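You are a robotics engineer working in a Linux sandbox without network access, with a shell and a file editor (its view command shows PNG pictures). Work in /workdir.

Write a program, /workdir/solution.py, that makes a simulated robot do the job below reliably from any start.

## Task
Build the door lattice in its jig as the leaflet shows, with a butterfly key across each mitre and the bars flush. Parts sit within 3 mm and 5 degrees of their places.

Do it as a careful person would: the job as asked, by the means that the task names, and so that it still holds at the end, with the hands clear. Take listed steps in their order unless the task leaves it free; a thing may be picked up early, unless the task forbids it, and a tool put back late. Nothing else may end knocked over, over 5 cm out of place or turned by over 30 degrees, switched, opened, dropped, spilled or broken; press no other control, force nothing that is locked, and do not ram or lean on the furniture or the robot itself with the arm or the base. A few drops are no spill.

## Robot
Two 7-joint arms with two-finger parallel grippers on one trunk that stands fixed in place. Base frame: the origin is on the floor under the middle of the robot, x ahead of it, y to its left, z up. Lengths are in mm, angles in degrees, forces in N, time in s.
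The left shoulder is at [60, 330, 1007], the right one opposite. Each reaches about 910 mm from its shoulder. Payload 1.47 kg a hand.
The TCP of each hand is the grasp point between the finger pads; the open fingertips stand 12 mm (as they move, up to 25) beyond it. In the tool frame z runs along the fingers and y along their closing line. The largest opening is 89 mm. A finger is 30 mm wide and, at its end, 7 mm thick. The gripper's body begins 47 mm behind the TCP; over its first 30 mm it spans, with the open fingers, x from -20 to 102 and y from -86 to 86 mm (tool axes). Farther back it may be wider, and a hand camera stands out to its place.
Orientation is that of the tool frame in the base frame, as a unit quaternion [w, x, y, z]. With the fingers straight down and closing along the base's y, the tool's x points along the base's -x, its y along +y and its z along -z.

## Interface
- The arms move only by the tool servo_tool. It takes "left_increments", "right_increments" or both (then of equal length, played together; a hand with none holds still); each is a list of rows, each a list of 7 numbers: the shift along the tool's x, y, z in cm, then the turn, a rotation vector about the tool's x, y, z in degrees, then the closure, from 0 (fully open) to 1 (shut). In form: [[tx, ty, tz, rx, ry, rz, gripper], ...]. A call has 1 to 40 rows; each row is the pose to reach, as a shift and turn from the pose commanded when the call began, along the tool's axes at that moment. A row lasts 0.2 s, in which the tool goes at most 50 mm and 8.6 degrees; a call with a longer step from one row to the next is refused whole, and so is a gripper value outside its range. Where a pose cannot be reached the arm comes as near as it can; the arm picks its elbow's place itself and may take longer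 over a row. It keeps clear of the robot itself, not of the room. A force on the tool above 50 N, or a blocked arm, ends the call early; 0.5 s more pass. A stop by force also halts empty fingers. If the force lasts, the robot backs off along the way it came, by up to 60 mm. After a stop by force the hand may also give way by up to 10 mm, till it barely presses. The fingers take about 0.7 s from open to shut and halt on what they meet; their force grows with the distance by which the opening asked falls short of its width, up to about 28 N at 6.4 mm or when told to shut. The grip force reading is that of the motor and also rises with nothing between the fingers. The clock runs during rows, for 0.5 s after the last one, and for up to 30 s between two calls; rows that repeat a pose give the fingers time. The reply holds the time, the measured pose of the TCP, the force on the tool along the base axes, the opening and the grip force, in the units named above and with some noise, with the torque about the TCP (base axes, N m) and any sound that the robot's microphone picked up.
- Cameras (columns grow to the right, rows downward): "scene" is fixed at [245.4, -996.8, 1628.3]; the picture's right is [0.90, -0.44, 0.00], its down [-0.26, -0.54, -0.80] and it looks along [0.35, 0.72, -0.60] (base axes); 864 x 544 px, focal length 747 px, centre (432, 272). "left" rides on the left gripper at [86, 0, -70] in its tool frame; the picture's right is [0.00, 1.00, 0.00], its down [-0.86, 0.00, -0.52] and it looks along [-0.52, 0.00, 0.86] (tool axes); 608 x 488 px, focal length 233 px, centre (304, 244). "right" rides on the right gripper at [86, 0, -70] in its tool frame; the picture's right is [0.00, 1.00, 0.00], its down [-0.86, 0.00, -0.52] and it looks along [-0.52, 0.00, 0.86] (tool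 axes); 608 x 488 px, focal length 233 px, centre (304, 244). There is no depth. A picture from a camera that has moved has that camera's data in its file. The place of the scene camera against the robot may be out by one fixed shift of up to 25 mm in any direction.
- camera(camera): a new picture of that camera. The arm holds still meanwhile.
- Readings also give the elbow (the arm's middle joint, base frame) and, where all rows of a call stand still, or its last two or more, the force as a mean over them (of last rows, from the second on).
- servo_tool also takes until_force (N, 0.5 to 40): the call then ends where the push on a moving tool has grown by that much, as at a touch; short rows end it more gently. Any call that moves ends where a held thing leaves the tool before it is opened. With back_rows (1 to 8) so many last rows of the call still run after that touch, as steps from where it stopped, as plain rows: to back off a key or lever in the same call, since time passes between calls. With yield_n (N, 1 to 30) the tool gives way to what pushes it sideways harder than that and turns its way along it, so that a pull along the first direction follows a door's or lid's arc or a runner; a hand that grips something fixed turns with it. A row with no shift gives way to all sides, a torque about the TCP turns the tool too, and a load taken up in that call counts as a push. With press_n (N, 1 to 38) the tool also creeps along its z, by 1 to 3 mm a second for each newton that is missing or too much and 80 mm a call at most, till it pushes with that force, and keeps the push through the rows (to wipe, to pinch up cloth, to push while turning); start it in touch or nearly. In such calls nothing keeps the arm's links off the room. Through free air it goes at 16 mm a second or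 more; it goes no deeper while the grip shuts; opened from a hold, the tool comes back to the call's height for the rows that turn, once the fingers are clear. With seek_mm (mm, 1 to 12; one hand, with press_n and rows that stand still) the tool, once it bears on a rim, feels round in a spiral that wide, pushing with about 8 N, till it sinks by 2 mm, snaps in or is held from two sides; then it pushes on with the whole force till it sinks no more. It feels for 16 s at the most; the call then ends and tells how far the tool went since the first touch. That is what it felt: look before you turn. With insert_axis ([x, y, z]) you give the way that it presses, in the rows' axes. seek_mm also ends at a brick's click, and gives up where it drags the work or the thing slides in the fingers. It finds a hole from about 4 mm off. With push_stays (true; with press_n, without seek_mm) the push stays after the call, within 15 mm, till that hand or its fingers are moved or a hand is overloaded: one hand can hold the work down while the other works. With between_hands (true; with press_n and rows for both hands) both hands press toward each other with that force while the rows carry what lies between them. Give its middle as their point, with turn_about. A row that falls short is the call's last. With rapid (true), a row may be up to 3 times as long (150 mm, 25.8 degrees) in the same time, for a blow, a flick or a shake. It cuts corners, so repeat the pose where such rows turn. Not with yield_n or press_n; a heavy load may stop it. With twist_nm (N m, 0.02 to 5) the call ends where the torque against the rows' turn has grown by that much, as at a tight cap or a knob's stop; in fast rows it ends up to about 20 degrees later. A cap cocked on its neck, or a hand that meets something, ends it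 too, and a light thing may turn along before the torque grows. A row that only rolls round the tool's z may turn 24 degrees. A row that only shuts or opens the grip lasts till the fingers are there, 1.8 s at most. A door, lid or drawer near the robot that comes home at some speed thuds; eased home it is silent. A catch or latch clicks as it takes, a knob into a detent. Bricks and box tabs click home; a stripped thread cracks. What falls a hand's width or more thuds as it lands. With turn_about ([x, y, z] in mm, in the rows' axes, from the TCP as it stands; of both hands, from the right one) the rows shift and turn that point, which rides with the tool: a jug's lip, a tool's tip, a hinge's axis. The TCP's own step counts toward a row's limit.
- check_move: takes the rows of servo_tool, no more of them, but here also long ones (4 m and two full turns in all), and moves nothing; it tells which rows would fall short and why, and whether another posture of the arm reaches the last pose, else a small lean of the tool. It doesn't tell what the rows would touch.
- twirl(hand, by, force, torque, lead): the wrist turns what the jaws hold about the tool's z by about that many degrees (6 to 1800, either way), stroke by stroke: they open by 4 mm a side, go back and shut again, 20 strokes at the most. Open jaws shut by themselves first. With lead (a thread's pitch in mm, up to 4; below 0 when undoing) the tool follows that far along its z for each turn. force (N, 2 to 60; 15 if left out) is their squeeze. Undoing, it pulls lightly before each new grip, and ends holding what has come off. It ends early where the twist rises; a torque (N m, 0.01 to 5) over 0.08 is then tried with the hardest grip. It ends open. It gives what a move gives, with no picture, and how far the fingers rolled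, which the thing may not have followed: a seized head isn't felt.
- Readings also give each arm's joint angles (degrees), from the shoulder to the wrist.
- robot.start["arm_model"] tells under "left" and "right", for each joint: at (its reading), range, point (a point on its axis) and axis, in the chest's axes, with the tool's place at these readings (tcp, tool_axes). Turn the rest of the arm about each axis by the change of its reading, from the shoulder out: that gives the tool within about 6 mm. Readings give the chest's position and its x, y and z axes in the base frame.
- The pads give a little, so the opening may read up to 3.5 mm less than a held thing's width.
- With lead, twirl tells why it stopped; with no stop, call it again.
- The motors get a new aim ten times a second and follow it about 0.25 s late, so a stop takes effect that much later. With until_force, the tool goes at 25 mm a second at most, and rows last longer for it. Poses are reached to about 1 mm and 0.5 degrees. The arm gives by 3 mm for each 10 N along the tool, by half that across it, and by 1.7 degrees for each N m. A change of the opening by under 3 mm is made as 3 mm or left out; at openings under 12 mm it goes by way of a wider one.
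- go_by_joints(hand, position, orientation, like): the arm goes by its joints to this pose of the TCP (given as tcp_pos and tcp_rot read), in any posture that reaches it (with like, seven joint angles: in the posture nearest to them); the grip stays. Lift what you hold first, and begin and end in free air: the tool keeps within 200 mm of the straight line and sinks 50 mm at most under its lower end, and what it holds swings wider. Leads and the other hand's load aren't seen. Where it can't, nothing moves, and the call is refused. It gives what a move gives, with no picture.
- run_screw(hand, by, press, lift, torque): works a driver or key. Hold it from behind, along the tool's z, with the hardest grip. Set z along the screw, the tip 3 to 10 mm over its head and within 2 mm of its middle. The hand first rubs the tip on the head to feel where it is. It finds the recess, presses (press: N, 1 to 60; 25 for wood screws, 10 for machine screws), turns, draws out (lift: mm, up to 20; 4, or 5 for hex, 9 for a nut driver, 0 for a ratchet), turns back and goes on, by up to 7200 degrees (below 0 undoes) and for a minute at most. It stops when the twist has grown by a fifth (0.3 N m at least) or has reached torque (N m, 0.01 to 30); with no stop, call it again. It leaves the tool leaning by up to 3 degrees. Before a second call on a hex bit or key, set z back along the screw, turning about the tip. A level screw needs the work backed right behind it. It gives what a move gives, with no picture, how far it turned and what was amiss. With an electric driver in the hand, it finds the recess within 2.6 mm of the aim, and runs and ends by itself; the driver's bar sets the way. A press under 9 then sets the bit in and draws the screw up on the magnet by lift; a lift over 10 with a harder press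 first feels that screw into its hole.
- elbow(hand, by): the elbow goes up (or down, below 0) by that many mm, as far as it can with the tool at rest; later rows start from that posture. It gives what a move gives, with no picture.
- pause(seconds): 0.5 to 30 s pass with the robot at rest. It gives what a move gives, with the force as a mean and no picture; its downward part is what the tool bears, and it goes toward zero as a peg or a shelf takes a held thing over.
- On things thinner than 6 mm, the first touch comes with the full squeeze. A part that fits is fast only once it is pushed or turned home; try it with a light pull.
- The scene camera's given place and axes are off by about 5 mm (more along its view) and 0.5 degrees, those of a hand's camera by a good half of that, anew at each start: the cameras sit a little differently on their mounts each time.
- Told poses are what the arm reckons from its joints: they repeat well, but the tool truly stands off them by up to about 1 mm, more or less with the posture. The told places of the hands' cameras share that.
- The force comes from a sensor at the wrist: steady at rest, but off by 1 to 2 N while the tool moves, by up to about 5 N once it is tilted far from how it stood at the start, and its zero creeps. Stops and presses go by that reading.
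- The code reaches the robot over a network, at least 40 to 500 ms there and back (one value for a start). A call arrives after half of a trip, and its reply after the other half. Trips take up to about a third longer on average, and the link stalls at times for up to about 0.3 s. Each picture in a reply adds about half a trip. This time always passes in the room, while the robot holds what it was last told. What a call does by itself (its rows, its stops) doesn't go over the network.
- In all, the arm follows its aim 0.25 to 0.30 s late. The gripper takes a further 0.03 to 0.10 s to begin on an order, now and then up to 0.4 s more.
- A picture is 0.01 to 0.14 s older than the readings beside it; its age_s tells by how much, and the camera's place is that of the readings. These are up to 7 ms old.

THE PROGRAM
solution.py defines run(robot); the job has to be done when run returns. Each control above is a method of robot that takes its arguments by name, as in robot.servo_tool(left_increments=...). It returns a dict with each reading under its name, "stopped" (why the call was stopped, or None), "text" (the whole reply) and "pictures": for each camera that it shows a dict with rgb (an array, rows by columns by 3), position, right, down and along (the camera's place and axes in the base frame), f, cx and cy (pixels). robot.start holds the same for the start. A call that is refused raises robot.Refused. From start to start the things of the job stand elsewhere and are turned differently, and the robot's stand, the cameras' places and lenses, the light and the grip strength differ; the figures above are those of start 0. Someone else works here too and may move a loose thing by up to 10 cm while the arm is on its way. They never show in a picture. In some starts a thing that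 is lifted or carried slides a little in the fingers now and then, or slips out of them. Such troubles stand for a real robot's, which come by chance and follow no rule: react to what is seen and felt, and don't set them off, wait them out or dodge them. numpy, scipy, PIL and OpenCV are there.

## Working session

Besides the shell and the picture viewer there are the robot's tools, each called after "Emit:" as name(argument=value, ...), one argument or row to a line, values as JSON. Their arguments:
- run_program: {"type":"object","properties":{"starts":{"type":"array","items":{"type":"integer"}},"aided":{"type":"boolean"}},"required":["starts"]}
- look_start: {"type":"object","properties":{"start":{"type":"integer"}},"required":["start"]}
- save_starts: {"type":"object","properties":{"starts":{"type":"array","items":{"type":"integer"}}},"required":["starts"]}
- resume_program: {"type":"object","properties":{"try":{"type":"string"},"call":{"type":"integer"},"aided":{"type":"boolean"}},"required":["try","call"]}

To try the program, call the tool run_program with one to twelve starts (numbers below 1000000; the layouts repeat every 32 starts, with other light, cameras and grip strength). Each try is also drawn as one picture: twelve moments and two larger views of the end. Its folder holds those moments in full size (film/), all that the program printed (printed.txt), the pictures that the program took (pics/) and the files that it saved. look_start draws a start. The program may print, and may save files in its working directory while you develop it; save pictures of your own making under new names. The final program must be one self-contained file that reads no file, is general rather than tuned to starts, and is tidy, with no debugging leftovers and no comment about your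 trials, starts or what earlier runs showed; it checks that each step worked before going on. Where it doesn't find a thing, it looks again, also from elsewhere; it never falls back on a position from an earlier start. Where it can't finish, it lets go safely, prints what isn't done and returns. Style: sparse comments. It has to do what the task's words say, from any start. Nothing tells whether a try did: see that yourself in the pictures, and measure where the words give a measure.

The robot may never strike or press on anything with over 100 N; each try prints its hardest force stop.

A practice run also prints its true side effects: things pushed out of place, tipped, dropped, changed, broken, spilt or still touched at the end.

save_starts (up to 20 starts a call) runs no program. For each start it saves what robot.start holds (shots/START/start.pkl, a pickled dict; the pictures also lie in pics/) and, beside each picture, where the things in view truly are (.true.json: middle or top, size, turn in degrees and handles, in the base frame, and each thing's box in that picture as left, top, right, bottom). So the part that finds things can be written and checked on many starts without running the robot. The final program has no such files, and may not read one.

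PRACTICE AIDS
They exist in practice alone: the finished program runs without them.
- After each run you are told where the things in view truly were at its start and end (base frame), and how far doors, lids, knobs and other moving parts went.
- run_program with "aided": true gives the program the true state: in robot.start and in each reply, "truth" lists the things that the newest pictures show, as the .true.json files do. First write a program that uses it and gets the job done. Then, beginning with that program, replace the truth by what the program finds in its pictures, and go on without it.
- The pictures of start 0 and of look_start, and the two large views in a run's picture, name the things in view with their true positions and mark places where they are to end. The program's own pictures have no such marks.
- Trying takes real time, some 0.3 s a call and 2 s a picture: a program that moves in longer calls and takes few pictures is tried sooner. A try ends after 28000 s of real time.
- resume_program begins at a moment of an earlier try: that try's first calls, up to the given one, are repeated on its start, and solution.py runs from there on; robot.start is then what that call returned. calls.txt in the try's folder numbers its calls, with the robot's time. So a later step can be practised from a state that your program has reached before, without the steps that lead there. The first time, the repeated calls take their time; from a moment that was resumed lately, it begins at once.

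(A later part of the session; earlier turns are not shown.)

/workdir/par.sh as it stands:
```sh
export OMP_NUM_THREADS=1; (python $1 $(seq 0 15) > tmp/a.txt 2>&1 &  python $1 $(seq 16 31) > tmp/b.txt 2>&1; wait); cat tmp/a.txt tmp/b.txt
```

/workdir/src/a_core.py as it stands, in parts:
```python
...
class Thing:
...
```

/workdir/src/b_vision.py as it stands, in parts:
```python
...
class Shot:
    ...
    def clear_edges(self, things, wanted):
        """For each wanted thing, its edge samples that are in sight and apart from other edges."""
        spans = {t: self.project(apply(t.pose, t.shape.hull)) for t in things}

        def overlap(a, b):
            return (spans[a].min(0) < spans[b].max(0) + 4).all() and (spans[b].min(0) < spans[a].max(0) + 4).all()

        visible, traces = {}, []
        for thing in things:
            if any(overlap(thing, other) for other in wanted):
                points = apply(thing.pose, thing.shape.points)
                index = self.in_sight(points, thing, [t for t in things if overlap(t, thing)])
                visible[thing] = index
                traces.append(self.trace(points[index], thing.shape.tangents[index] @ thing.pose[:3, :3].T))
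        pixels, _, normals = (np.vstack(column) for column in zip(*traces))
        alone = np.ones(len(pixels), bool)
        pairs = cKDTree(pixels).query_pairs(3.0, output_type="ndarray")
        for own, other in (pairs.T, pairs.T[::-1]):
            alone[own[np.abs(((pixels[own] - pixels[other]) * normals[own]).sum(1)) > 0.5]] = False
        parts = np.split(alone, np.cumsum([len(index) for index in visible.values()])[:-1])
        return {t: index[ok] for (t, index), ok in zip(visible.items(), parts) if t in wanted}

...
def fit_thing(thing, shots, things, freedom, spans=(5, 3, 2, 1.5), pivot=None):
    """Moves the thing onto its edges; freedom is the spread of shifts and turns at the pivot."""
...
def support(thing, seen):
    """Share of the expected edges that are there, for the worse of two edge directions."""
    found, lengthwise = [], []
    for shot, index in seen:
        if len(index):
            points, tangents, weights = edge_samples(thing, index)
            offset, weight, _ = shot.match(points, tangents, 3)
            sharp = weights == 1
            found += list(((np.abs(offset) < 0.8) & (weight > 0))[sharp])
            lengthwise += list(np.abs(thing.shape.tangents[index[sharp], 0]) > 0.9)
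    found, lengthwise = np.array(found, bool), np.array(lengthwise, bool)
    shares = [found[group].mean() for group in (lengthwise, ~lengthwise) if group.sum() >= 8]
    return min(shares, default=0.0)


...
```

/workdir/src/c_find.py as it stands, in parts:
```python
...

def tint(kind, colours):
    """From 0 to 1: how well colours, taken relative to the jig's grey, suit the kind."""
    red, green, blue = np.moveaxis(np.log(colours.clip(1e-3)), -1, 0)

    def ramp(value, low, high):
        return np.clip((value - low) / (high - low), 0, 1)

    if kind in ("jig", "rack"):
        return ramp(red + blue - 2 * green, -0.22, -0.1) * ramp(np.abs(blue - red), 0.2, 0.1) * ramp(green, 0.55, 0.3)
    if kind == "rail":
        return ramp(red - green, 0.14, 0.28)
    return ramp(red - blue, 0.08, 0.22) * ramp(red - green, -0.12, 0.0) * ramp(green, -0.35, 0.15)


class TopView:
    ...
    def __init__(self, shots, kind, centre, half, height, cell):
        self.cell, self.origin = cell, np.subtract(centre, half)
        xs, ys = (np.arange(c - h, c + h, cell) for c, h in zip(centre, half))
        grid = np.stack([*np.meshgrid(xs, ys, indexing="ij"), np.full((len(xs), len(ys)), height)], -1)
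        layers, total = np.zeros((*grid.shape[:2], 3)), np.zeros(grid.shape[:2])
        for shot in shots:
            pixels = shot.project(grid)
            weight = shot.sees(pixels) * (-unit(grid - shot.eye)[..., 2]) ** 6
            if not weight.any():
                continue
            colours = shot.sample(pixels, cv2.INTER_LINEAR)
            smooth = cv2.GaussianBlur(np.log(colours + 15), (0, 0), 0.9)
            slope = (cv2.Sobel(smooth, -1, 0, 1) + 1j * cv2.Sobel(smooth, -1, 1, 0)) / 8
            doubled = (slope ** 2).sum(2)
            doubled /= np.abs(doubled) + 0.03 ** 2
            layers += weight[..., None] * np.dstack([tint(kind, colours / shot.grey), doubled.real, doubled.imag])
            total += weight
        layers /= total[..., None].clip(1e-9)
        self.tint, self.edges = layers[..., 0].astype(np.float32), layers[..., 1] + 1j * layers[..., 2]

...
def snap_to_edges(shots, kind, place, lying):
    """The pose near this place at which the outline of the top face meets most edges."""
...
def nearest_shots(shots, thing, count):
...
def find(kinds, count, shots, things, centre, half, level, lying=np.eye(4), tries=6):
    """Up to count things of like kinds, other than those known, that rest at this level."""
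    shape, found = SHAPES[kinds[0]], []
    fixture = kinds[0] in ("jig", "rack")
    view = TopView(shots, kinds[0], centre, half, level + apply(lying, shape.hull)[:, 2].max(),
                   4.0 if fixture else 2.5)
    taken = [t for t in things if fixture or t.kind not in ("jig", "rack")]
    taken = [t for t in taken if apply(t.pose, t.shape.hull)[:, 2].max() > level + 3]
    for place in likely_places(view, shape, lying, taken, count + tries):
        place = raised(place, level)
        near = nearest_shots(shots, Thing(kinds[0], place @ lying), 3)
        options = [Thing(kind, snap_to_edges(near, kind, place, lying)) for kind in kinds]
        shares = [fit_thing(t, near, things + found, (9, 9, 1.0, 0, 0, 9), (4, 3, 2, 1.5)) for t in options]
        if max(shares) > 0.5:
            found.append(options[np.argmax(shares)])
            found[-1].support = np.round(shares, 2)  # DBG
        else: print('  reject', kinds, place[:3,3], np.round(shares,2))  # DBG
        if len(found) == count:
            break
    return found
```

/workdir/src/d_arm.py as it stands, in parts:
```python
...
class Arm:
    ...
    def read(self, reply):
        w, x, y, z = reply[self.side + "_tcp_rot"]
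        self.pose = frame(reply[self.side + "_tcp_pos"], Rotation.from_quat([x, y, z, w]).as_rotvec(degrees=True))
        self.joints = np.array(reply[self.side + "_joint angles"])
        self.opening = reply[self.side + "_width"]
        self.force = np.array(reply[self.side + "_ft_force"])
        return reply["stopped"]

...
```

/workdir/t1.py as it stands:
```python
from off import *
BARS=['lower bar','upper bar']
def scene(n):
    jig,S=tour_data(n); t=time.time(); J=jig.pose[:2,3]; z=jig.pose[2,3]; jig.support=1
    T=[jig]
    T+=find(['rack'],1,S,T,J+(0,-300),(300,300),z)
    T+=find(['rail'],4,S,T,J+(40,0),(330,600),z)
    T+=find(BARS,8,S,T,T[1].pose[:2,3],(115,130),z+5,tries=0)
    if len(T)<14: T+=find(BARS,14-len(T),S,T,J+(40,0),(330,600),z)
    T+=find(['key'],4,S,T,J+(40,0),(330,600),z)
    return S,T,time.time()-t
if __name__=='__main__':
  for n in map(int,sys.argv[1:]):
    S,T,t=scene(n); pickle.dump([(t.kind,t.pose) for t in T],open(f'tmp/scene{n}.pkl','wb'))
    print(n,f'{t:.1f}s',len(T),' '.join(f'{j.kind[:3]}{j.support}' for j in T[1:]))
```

View /workdir/tmp/ov.png

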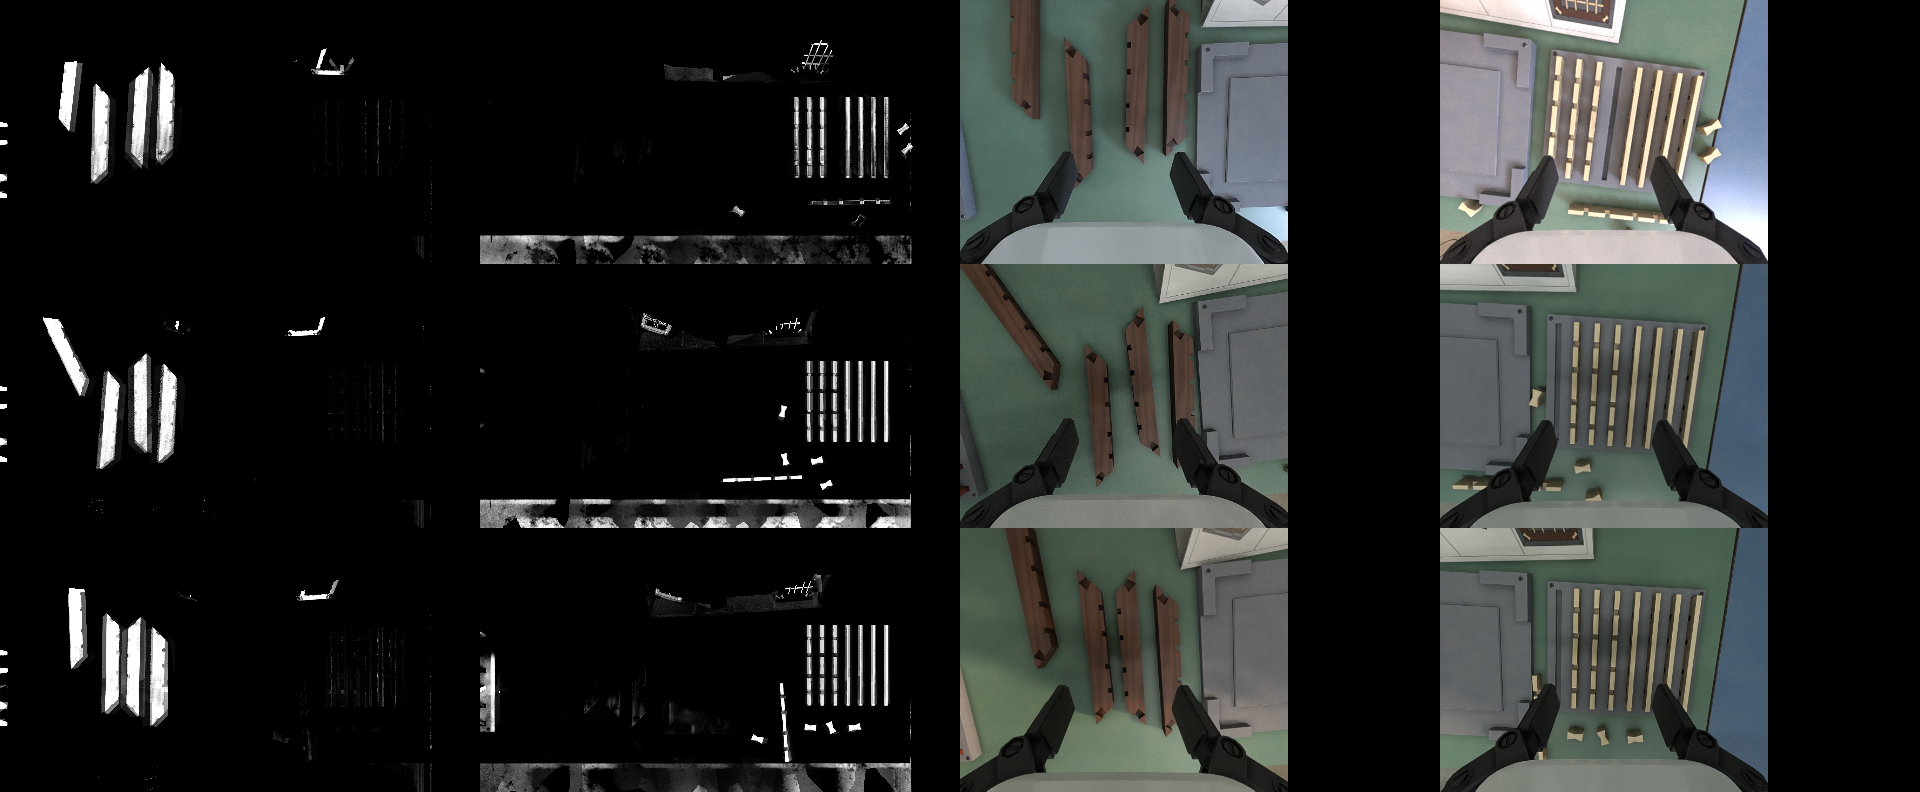

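```bash
cd /workdir && python - <<'EOF'
s=open('/workdir/src/c_find.py').read()
a=s.index('        near = nearest_shots(shots, Thing(kinds[0]')
s=s[:a]+'''        near = nearest_shots(shots, Thing(kinds[0], place @ lying), 3)
        options = []
        for kind in kinds:
            pose = snap_to_edges(near, kind, place, lying)
            for shot in near[:2]:
                thing = Thing(kind, pose)
                share = fit_thing(thing, [shot], things + found, (9, 9, 0.3, 0, 0, 9), (4, 3, 2, 1.5))
                # The plain top of an upper bar fits a notched top too, but not the other way round.
                options.append((share + 0.25 * (kind == "lower bar" and share > 0.68), share, thing))
        _, share, thing = max(options, key=lambda option: option[0])
        if share > (0.5 if fixture else 0.62):
            found.append(thing)
            thing.support = np.round([o[1] for o in options], 2)  # DBG
        elif share > 0.4: print('  reject', kinds, place[:3,3], np.round([o[1] for o in options],2))  # DBG
        if len(found) == count:
            break
    return found
'''
s=s.replace('''def tint(kind, colours):
    """From 0 to 1: how well colours, taken relative to the jig's grey, suit the kind."""
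    red, green, blue = np.moveaxis(np.log(colours.clip(1e-3)), -1, 0)
''','''def tint(kind, colours, grey):
    """From 0 to 1: how well colours, taken relative to the jig's grey, suit the kind."""
    red, green, blue = np.moveaxis(np.log(colours.clip(1) / grey), -1, 0)
''')
s=s.replace("""    return ramp(red - blue, 0.08, 0.22) * ramp(red - green, -0.12, 0.0) * ramp(green, -0.35, 0.15)""",
"""    glare = ramp(colours[..., 0], 235, 252)
    return ramp(red - blue + 0.13 * glare, 0.08, 0.22) * ramp(red - green, -0.12, 0.0) * ramp(green, -0.35, 0.15)""")
s=s.replace("tint(kind, colours / shot.grey)","tint(kind, colours, shot.grey)")
open('/workdir/src/c_find.py','w').write(s)
EOF
sed -i 's/J+(40,0),(330,600)/J+(60,0),(305,600)/g' t1.py; sh par.sh t1.py | cut -c1-520 | sed 's/0\././g'
```

```text
0 4.9s 18 rac[.73 .72] rai[.98 .96] rai[.99 .97] rai[.99 .9 ] rai[.98 .94] upp[.4 .5 1.  1. ] low[.98 1.   1.   1.  ] low[.97 .96 1.   1.  ] low[.97 .96 1.   .88] low[1.   .82 .87 .87] low[1.   1.   .91 .25] low[1.   .82 .85 .73] low[.82 1.   .86 .88] key[1.   .88] key[1. 1.] key[1. 1.] key[1. 1.]
1 6.4s 18 rac[.79 .63] rai[1.   .96] rai[.97 .98] rai[.98 .98] low[.97 .97 1.   1.  ] low[.98 .97 1.   1.  ] low[.98 .97 1.   .38] low[1.   1.   .92 .67] low[1.   1.   .5  .88] low[1.   1.   .85 .62] low[.79 .62 .91 1.  ] low[1.   .83 .87 .85] low[.56 .63 .09 .4 ] key[1.   .91] key[1.   .98] key[1.  .9] key[.63 .4 ]
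2 4.4s 18 rac[.79 .59] rai[1.   .96] rai[1.   .96] rai[1. 1.] rai[1. 1.] upp[.67 .44 1.   .78] low[.97 .96 1.   .88] low[.99 .99 .99 1.  ] low[.98 .96 1.   1.  ] low[1.   .83 .88 .77] low[1.   .81 .91 .9 ] low[1.   1.   .6  .75] low[1.   1.   .93 .56] key[1. 1.] key[1. 1.] key[1.   .84] key[1. 1.]
3 4.3s 18 rac[.77 .66] rai[.99 .87] rai[1. 1.] rai[.9  .88] rai[.98 .98] low[.97 .97 1.   1.  ] low[.98 .96 1.   1.  ] low[.95 .97 1.   1.  ] low[.98 .98 1.   1.  ] low[1.   .89 .91 .85] low[.99 .76 .88 .5 ] low[1.   1.   .22 .89] low[.99 1.   .92 .75] key[1. 1.] key[1. 1.] key[1. 1.] key[1. 1.]
4 4.2s 18 rac[.78 .65] rai[1.   .95] rai[1.   .95] rai[1.   .95] rai[1. 1.] low[.93 .5  1.   1.  ] low[.97 .99 1.   1.  ] low[.96 .99 1.   1.  ] low[.98 .6  1.   .5 ] low[1.   .71 .87 .87] low[1.   .55 .9  .5 ] low[1.   1.   .56 .93] low[1.   .62 .94 .91] key[1. 1.] key[1. 1.] key[1. 1.] key[1.   .97]
  reject ['lower bar', 'upper bar'] [ 538.12 -342.84  744.9 ] [.15 .   .11 .5 ]
5 5.0s 18 rac[.81 .72] rai[1.   .97] rai[.97 .93] rai[1.   .83] rai[1.   .97] low[.97 .96 1.   .8 ] low[.94 .44 1.   .78] low[.98 .97 1.   1.  ] low[.97 .97 1.   1.  ] low[1.   .91 .88 .87] low[1.   1.   .75 .94] low[1.   .67 .87 .88] low[1.   .95 .94 .62] key[1. 1.] key[1.   .94] key[1.  .9] key[1. 1.]
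6 3.8s 18 rac[.8  .68] rai[1.   .93] rai[.87 .79] rai[.64 .97] rai[.93 .83] low[.96 .97 1.   1.  ] low[.97 .96 1.   1.  ] low[1.   .5  1.   .79] low[.97 .98 1.   .75] low[1.   .67 .93 .6 ] low[1.   .89 .87 .62] low[1.   .91 .9  .87] low[1.   .56 .91 .36] key[1. 1.] key[1. 1.] key[1.   .92] key[1. 1.]
  reject ['lower bar', 'upper bar'] [ 588.03 -436.13  745.25] [.29 .46 .31 .38]
7 4.7s 18 rac[.8  .71] rai[1. 1.] rai[1.   .96] rai[1.   .91] rai[1.   .98] low[.62 .99 1.   1.  ] upp[.36 .5  1.   1.  ] low[.62 .97 1.   1.  ] low[.97 .96 .88 1.  ] low[.99 .67 .91 .62] low[1.   .99 .93 .89] low[1.   .8  .89 .5 ] low[1.   1.   .9  .83] key[1.   .98] key[1. 1.] key[1.   .98] key[1. 1.]
8 3.9s 18 rac[.76 .63] rai[.97 .95] rai[1.   .92] rai[.97 1.  ] rai[.84 .91] low[.97 .97 1.   1.  ] low[.95 .97 1.   1.  ] low[.98 .98 1.   1.  ] low[.98 .97 1.   1.  ] low[1.   .92 .95 .85] low[1.   1.   .86 .56] low[1.   .64 .92 .38] low[.38 1.   .5  .86] key[1.   .98] key[1.   .93] key[1. 1.] key[1.   .94]
  reject ['lower bar', 'upper bar'] [ 538.37 -242.91  744.47] [.25 .42 .17 .35]
9 4.8s 18 rac[.8  .77] rai[1.   .98] rai[1.   .96] rai[1.   .95] rai[1.   .96] low[.97 .96 1.   1.  ] low[.94 .95 1.   1.  ] low[.97 .96 1.   1.  ] low[.98 .75 1.   .88] low[1.   .88 .87 .82] low[1.   .95 .87 .69] low[1.  1.  .9 .9] low[1.   .93 .89 .82] key[1.   .88] key[1. 1.] key[1.   .97] key[1. 1.]
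10 4.5s 18 rac[.77 .7 ] rai[1. 1.] rai[1.   .91] rai[1.   .82] rai[1.   .79] low[.97 .96 1.   1.  ] low[.97 .97 1.   1.  ] low[.97 .97 1.   .67] low[.44 .75 1.   1.  ] low[1.   1.   .88 .93] low[1.   .95 .96 .67] low[.9  .88 .86 .64] low[1.   1.   1.   .88] key[1. 1.] key[1.   .98] key[1. 1.] key[1. 1.]
11 4.3s 18 rac[.8  .72] rai[.95 .97] rai[.88 .94] rai[.96 .9 ] rai[.86 .95] low[.96 .96 1.   1.  ] low[.94 .6  1.   1.  ] low[.96 .97 1.   1.  ] low[.97 .96 1.   1.  ] low[1.   .85 .88 .88] low[1.   .8  .9  .93] low[1.   1.   .45 .91] low[1.   1.   .91 .89] key[1.   .89] key[1.   .96] key[1. 1.] key[1.   .78]
12 4.2s 18 rac[.75 .67] rai[.97 1.  ] rai[1.   .94] rai[.98 1.  ] rai[1. 1.] low[.97 .97 1.   1.  ] low[.97 .7  1.   1.  ] low[1.   .97 1.   1.  ] low[.98 1.   1.   1.  ] low[1.   .85 .85 .84] low[1.   1.   .6  .93] low[1.   .88 .87 .36] low[1.   1.   .92 .92] key[1. 1.] key[1.   .92] key[1.   .97] key[1.   .88]
13 4.1s 18 rac[.85 .66] rai[1.   .94] rai[1. 1.] rai[.96 .83] rai[1. 1.] low[.96 .97 1.   1.  ] low[.97 .96 1.   1.  ] low[.94 .96 1.   1.  ] low[.97 .88 1.   .9 ] low[1.   .88 .88 .67] low[.62 1.   .91 .9 ] low[1.   1.   .91 .92] low[.12 .68 .19 .21] key[1. 1.] key[1. 1.] key[.96 .97] key[.93 1.  ]
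14 4.2s 18 rac[.87 .76] rai[1. 1.] rai[1.   .98] rai[1.   .86] rai[1.   .99] low[.95 .64 1.   .91] low[.97 .97 1.   1.  ] low[.98 .97 1.   1.  ] low[.98 .97 1.   1.  ] low[1.   .92 .95 .6 ] low[1.   1.   .38 .9 ] low[1.   1.   .91 .9 ] upp[.12 .12 .48 .68] key[1.   .94] key[1.   .89] key[1. 1.] key[1.   .91]
  reject ['rail'] [59.43 346.82 74.06] [.41 .28]
  reject ['lower bar', 'upper bar'] [345.43 479.32 74.06] [.12 .19 .42 .06]
  reject ['lower bar', 'upper bar'] [ 345.43 -383.18  74.06] [.22 .59 .08 .55]
15 6.4s 18 rac[.81 .79] rai[1.   .98] rai[.99 .92] rai[.98 .98] low[.44 .96 1.   .88] low[1.   .99 1.   1.  ] upp[.4  .56 1.   1.  ] low[.96 .96 1.   1.  ] low[1.   1.   .91 .87] low[1.   .7  .92 .5 ] low[1.   .71 .93 .38] low[1.   .9  .98 .97] low[.65 .38 .22 .29] key[1. 1.] key[1.   .87] key[1. 1.] key[1.   .96]
16 4.5s 18 rac[.73 .63] rai[1. 1.] rai[.95 1.  ] rai[1. 1.] rai[1.   .96] upp[.33 .56 1.   .5 ] low[.96 .96 1.   .88] low[.97 .94 1.   1.  ] low[.97 .98 1.   1.  ] low[1.   .78 .87 .91] low[1.   .87 .84 .75] low[.5 1.  .3 .9] low[1.   1.   .93 .44] key[1. 1.] key[1. 1.] key[1. 1.] key[1.   .89]
17 4.4s 18 rac[.79 .58] rai[.94 .94] rai[.99 .93] rai[.92 .98] rai[.98 .95] low[.96 .97 1.   1.  ] low[.94 .75 1.   1.  ] low[.97 .96 1.   1.  ] low[.96 .98 .62 1.  ] low[1.   1.   .91 .89] low[1.   .95 .87 .77] low[1.   .88 .88 .79] low[1.   1.   .91 .83] key[1. 1.] key[1.   .97] key[1.   .87] key[1. 1.]
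18 4.8s 18 rac[.82 .72] rai[1.   .95] rai[1.   .96] rai[1. 1.] rai[.99 .98] low[.94 .5  1.   1.  ] low[.99 .98 1.   1.  ] low[.96 .97 1.   .58] low[.97 .96 .5  1.  ] low[1.   1.   .3  .92] low[1.   1.   .92 .73] low[1.   .93 .84 .25] low[1.   .77 .9  .47] key[1.   .98] key[1.   .95] key[1.   .88] key[1.   .93]
19 4.2s 18 rac[.8  .68] rai[1. 1.] rai[1.   .91] rai[.97 .97] rai[.97 .92] low[.97 .98 .5  1.  ] low[.96 .97 1.   1.  ] low[.25 .98 1.   1.  ] low[.98 .97 1.   1.  ] low[1.   1.   .87 .86] low[1.   .8  .87 .33] low[1.   .5  .92 .9 ] low[1.   1.   .33 .92] key[1. 1.] key[1.   .98] key[1.   .88] key[1. 1.]
  reject ['lower bar', 'upper bar'] [ 638.57 -242.39  745.18] [.05 .46 .18 .24]
20 5.2s 18 rac[.84 .73] rai[1. 1.] rai[1.   .92] rai[1. 1.] rai[1.   .97] low[.97 .97 1.   1.  ] low[.62 .97 1.   1.  ] low[.98 .98 1.   1.  ] low[.98 .99 1.   1.  ] low[1.   1.   .67 .9 ] low[1.   .86 .85 .64] low[1.   1.   .92 .89] low[1.   1.   .95 .8 ] key[1. 1.] key[1. 1.] key[1. 1.] key[1. 1.]
21 4.9s 18 rac[.79 .75] rai[1. 1.] rai[.95 1.  ] rai[.99 .86] rai[.98 .91] low[.44 .96 .56 1.  ] low[.96 .99 1.   1.  ] low[.96 .93 1.   .99] low[.94 .33 1.   .88] low[1.   1.   .92 .91] low[.92 .5  .91 .56] low[1.   .67 .88 .88] low[1.   1.   .38 .45] key[1.   .81] key[1. 1.] key[1.  .9] key[1. 1.]
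22 4.8s 18 rac[.8  .71] rai[.71 .93] rai[.84 1.  ] rai[.96 .81] rai[.98 .72] low[.94 .97 1.   1.  ] low[.97 .97 1.   .82] low[.97 .97 1.   1.  ] low[.97 .96 1.   1.  ] low[1.   1.   .9  .62] low[1.   .83 .87 .67] low[1.   1.   .91 .56] low[1.   .89 .98 .7 ] key[1. 1.] key[1. 1.] key[1. 1.] key[1.   .86]
  reject ['rail'] [742.46 549.17 736.79] [.57 .55]
  reject ['lower bar', 'upper bar'] [ 442.46 -28.83  736.79] [.34 .52 .17 .25]
  reject ['lower bar', 'upper bar'] [444.96 311.67 736.79] [.54 .44 .11 .11]
  reject ['lower bar', 'upper bar'] [444.96  -.83 736.79] [.11 .35 .22 .43]
  reject ['lower bar', 'upper bar'] [ 442.46 -143.33  736.79] [.6  .43 .33 .5 ]
23 7.2s 17 rac[.78 .69] rai[.52 .98] rai[.71 .9 ] rai[.82 .87] low[.94 .97 1.   1.  ] low[.38 .97 1.   .89] low[.97 .67 1.   1.  ] low[.5  .98 1.   1.  ] low[1.   1.   .91 .91] low[1.   .91 .87 .9 ] low[1.   .75 .87 .88] low[1.   .96 .84 .43] key[1. 1.] key[1. 1.] key[1. 1.] key[.9  .94]
  reject ['lower bar', 'upper bar'] [678.18 547.36 739.52] [.1  .3  .12 .49]
  reject ['lower bar', 'upper bar'] [ 495.68 -40.14  739.52] [.45 .54 .05 .11]
  reject ['lower bar', 'upper bar'] [ 495.68 -252.64  739.52] [.54 .33 .49 .57]
  reject ['lower bar', 'upper bar'] [ 708.18 -172.64  739.52] [.47 .29 .22 .55]
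24 7.3s 17 rac[.81 .79] rai[1.   .94] rai[.99 .94] rai[1. 1.] low[.96 .97 1.   1.  ] low[.96 .97 1.   1.  ] upp[.25 .67 1.   .89] low[.97 .96 1.   1.  ] low[1.   .82 .87 .89] low[1.   .67 .9  .87] low[1.   1.   .92 .88] low[1.   1.   .87 .55] key[1. 1.] key[1. 1.] key[1. 1.] key[1. 1.]
25 4.6s 18 rac[.78 .67] rai[1. 1.] rai[1. 1.] rai[.97 1.  ] rai[1.   .98] low[.97 .96 1.   1.  ] low[.99 .62 1.   1.  ] low[.98 .96 1.   1.  ] low[.98 .98 1.   .75] low[1.   .89 .9  .78] low[1.   .91 .87 .83] low[1.   1.   .92 .44] low[1.   .93 .85 .98] key[1. 1.] key[1.   .98] key[1. 1.] key[1. 1.]
  reject ['lower bar', 'upper bar'] [ 637.81 -438.2   744.86] [.21 .16 .19 .6 ]
26 5.2s 18 rac[.86 .79] rai[1. 1.] rai[1. 1.] rai[1.   .81] rai[1.   .96] low[.22 .99 1.   1.  ] low[.99 .97 1.   1.  ] low[.96 .95 1.   1.  ] low[.95 .5  1.   .64] low[1.   .64 .87 .42] low[1.   1.   .93 .91] low[1.   .93 .87 .94] low[.98 .9  .86 .69] key[1.   .91] key[1.   .88] key[1. 1.] key[1.   .98]
  reject ['lower bar', 'upper bar'] [ 538.31 -385.98  745.16] [.18 .   .39 .52]
  reject ['lower bar', 'upper bar'] [ 538.31 -293.48  745.16] [.12 .46 .21 .25]
27 5.3s 18 rac[.88 .79] rai[1.  .9] rai[1.   .99] rai[1.   .85] rai[.96 .99] upp[.33 .5  1.   1.  ] low[.96 .96 1.   1.  ] low[.97 .96 1.   1.  ] low[.97 .95 1.   1.  ] low[1.   .81 .87 .87] low[.98 1.   .98 .86] low[1.   1.   .85 .85] low[1.   1.   .94 1.  ] key[1. 1.] key[1. 1.] key[1. 1.] key[1. 1.]
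28 4.2s 18 rac[.88 .69] rai[.97 1.  ] rai[.97 1.  ] rai[.98 .97] rai[1.   .97] low[.96 .97 1.   1.  ] low[.97 .96 1.   1.  ] low[.94 .97 1.   1.  ] low[.97 .97 .38 .62] low[1.   1.   .88 .9 ] low[1.   1.   .91 .44] low[1.   .91 .9  .77] low[.12 .7  .22 .41] key[1. 1.] key[1.  .9] key[1. 1.] key[.7  .38]
  reject ['lower bar', 'upper bar'] [ 638.85 -193.06  745.4 ] [.21 .53 .19 .25]
29 5.0s 18 rac[.84 .67] rai[.97 .94] rai[.97 .91] rai[.98 .73] rai[.94 .87] low[.99 .97 1.   1.  ] low[.97 .96 1.   1.  ] low[.97 .97 1.   .89] low[.97 .96 1.   1.  ] low[1.   1.   .9  .67] low[1.   .93 .84 .75] low[.75 1.   .88 1.  ] low[1.   1.   .91 .84] key[1. 1.] key[1. 1.] key[1. 1.] key[1. 1.]
30 3.7s 18 rac[.78 .63] rai[.98 .88] rai[.98 .95] rai[1. 1.] rai[.96 .81] low[.97 .96 1.   1.  ] low[.94 .67 1.   1.  ] low[.97 .96 1.   1.  ] low[.97 .96 1.   1.  ] low[1.   .88 .87 .78] low[1.   .89 .87 .44] low[1.   1.   .89 .9 ] low[1.   1.   .92 .5 ] key[1.   .94] key[1.   .85] key[1. 1.] key[1. 1.]
31 4.8s 18 rac[.74 .66] rai[1.   .97] rai[.95 .99] rai[1.   .95] rai[1. 1.] low[.97 .96 1.   1.  ] upp[.5 .5 1.  1. ] low[.97 .95 1.   1.  ] low[.97 .89 .88 1.  ] low[1.   .94 .91 .75] low[1.   1.   .75 .56] low[1.   .78 .87 .67] low[.91 .69 .91 .88] key[1. 1.] key[1. 1.] key[1. 1.] key[.93 1.  ]
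```

```bash
cd /workdir && python - <<'EOF'
s=open('/workdir/src/b_vision.py').read()
s=s.replace('''            alone[own[np.abs(((pixels[own] - pixels[other]) * normals[own]).sum(1)) > 0.5]] = False
''','''            gap = pixels[own] - pixels[other]
            across = np.abs((gap * normals[own]).sum(1))
            alike = np.abs((normals[own] * normals[other]).sum(1)) > 0.6
            alone[own[(across > 0.5) & (alike | ((gap ** 2).sum(1) - across ** 2 < 1))]] = False
''')
s=s.replace('''    shares = [found[group].mean() for group in (lengthwise, ~lengthwise) if group.sum() >= 8]
    return min(shares, default=0.0)''','''    return min(found[group].sum() / max(group.sum(), 8) for group in (lengthwise, ~lengthwise))''')
open('/workdir/src/b_vision.py','w').write(s)
s=open('/workdir/t1.py').read()
s=s.replace("f'{j.kind[:3]}{j.support}'","j.kind[:3]+'/'.join(str(int(100*v)) for v in j.support.reshape(-1,2).max(1))")
open('/workdir/t1.py','w').write(s)
EOF
sh par.sh t1.py | cut -c1-250
```

```text
0 5.2s 18 rac73 rai99 rai99 rai99 rai99 upp38/100 upp35/100 upp38/100 upp35/93 low100/88 low91/56 low100/86 low100/88 key100 key100 key100 key100
  reject ['lower bar', 'upper bar'] [442.99 369.7  739.43] [0.19 0.48 0.12 0.35]
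  reject ['lower bar', 'upper bar'] [ 835.49 -155.3   739.43] [0.36 0.2  0.35 0.48]
  reject ['lower bar', 'upper bar'] [442.99 102.2  739.43] [0.5  0.18 0.17 0.29]
  reject ['lower bar', 'upper bar'] [ 445.49 -327.8   739.43] [0.35 0.23 0.14 0.42]
  reject ['key'] [442.99 429.7  739.43] [0.42 0.19]
1 7.8s 17 rac79 rai98 rai97 rai99 upp43/100 upp57/92 upp44/100 low95/71 low95/80 low100/86 upp42/88 low97/86 key100 key98 key100 key67
2 4.1s 18 rac79 rai100 rai100 rai100 rai100 upp48/100 upp35/95 upp59/100 upp50/100 low100/87 low98/88 low95/64 low98/93 key100 key100 key100 key100
3 4.2s 18 rac78 rai99 rai100 rai90 rai99 upp35/100 upp35/100 upp27/93 upp38/93 low100/91 low98/88 low100/46 low90/71 key100 key100 key100 key100
4 4.4s 18 rac78 rai100 rai100 rai100 rai100 upp36/100 upp40/75 upp35/83 upp36/80 low100/86 low100/75 low92/53 low99/54 key100 key100 key100 key94
5 4.7s 18 rac81 rai100 rai98 rai100 rai99 upp41/88 upp27/94 upp35/93 upp47/92 low96/88 low90/61 low93/88 low96/94 key100 key100 key100 key100
6 4.0s 18 rac80 rai99 rai95 rai98 rai99 upp37/85 upp43/88 upp37/81 upp41/89 low94/77 low97/87 low99/75 low99/75 key100 key100 key100 key100
7 5.3s 18 rac80 rai100 rai100 rai100 rai100 upp50/92 upp37/100 upp52/80 upp47/94 low96/88 low100/93 low97/89 low94/90 key100 key98 key100 key100
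8 4.2s 18 rac76 rai95 rai100 rai100 rai89 upp47/100 upp36/93 upp37/100 upp50/100 low100/95 low98/86 low95/80 low83/55 key100 key100 key100 key95
9 5.0s 18 rac80 rai100 rai99 rai100 rai100 upp40/100 upp32/86 upp45/85 upp53/94 low100/87 low96/88 low94/90 low100/90 key100 key100 key100 key100
10 5.1s 18 rac77 rai100 rai100 rai99 rai100 upp45/100 upp41/100 upp50/100 upp48/100 low100/71 low100/95 low96/87 low100/100 key100 key100 key100 key100
11 4.3s 18 rac80 rai98 rai96 rai97 rai94 upp41/100 upp38/100 upp39/94 upp38/100 low96/88 low97/90 low99/57 low100/75 key100 key100 key100 key100
12 4.3s 18 rac76 rai100 rai97 rai100 rai99 upp39/100 upp38/100 upp24/93 upp35/100 low100/85 low95/60 low96/88 low95/69 key100 key100 key100 key100
13 5.1s 18 rac85 rai99 rai100 rai96 rai100 upp38/100 upp50/87 upp41/100 upp59/94 low100/88 low93/69 low89/79 low100/75 key100 key100 key97 key100
14 4.7s 18 rac88 rai100 rai100 rai100 rai100 upp59/100 upp37/92 upp67/92 upp45/92 low100/95 low100/60 low100/75 low99/75 key100 key100 key100 key100
  reject ['lower bar', 'upper bar'] [345.43 351.82 740.06] [0.37 0.43 0.24 0.27]
15 7.8s 17 rac81 rai99 rai99 rai98 upp50/89 upp30/86 upp24/82 upp44/92 low93/90 low100/69 low97/93 low97/98 key100 key100 key100 key100
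16 4.3s 18 rac73 rai100 rai100 rai100 rai100 upp35/93 upp48/100 upp62/88 upp42/100 low100/87 low100/84 low85/41 low100/77 key100 key100 key100 key100
17 4.4s 18 rac79 rai95 rai96 rai98 rai97 upp33/100 upp48/100 upp35/93 upp60/100 low90/47 low100/88 low96/75 low100/70 key100 key100 key100 key100
18 5.0s 18 rac83 rai98 rai99 rai100 rai99 upp31/93 upp35/100 upp35/82 upp47/88 low100/35 low100/54 low100/84 low100/88 key100 key100 key97 key94
19 4.1s 18 rac80 rai100 rai100 rai98 rai95 upp35/91 upp38/100 upp38/100 upp45/93 low100/87 low96/87 low100/77 low99/60 key100 key100 key100 key100
20 5.3s 18 rac84 rai100 rai99 rai100 rai100 upp40/92 upp33/75 upp50/91 upp35/100 low89/76 low97/86 low94/73 low91/52 key100 key100 key100 key100
21 4.9s 18 rac79 rai100 rai100 rai99 rai97 upp43/92 upp33/100 upp41/82 upp30/94 low70/38 low94/91 low93/88 low88/57 key100 key100 key100 key100
22 4.9s 18 rac80 rai94 rai100 rai91 rai97 upp35/86 upp45/89 upp62/92 upp45/93 low100/90 low100/88 low95/67 low100/94 key100 key100 key100 key100
  reject ['rail'] [742.46 549.17 736.79] [0.51 0.57]
  reject ['lower bar', 'upper bar'] [ 442.46 -280.83  736.79] [0.35 0.25 0.31 0.43]
  reject ['lower bar', 'upper bar'] [444.96 311.67 736.79] [0.5  0.4  0.13 0.34]
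  reject ['lower bar', 'upper bar'] [444.96  -0.83 736.79] [0.22 0.18 0.25 0.44]
  reject ['lower bar', 'upper bar'] [ 442.46 -143.33  736.79] [0.31 0.42 0.22 0.44]
23 7.6s 17 rac78 rai99 rai74 rai81 upp39/92 upp65/91 upp40/76 upp40/87 low100/85 low96/88 low100/87 low100/67 key100 key100 key100 key95
  reject ['lower bar', 'upper bar'] [ 708.18 -172.64  739.52] [0.45 0.33 0.   0.  ]
24 7.3s 17 rac81 rai100 rai99 rai100 upp39/100 upp43/93 upp46/94 upp40/92 low100/87 low97/91 low100/75 low97/77 key100 key100 key100 key100
25 5.2s 18 rac79 rai100 rai100 rai100 rai100 upp43/93 upp38/100 upp40/86 upp45/88 low97/89 low96/75 low100/85 low96/87 key100 key100 key100 key96
  reject ['lower bar', 'upper bar'] [ 745.31 -370.7   744.86] [0.5  0.46 0.58 0.58]
  reject ['lower bar', 'upper bar'] [ 637.81 -405.7   744.86] [0.31 0.41 0.19 0.09]
26 6.9s 17 rac86 rai100 rai100 rai99 rai99 upp50/92 upp37/94 upp38/75 low96/88 low95/93 low97/94 low96/75 key100 key87 key100 key100
27 5.8s 18 rac88 rai100 rai100 rai100 rai98 upp28/93 upp33/100 upp39/100 upp47/94 low100/88 low100/98 low100/85 low100/100 key100 key100 key100 key100
28 4.8s 18 rac88 rai100 rai100 rai96 rai100 upp35/100 upp40/93 upp30/100 upp41/92 low92/67 low100/71 low96/89 low100/97 key96 key100 key100 key100
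29 6.0s 18 rac84 rai97 rai97 rai100 rai99 upp39/100 upp31/100 upp59/100 upp53/100 low100/60 low100/75 low100/75 low96/70 key100 key100 key100 key100
30 4.2s 18 rac78 rai98 rai97 rai100 rai97 upp48/100 upp38/100 upp50/94 upp39/100 low97/87 low100/87 low99/53 low100/77 key100 key100 key98 key98
31 4.1s 18 rac74 rai100 rai99 rai95 rai100 upp39/100 upp35/93 upp47/100 upp60/100 low100/90 low94/55 low100/75 low97/78 key100 key100 key100 key100
```

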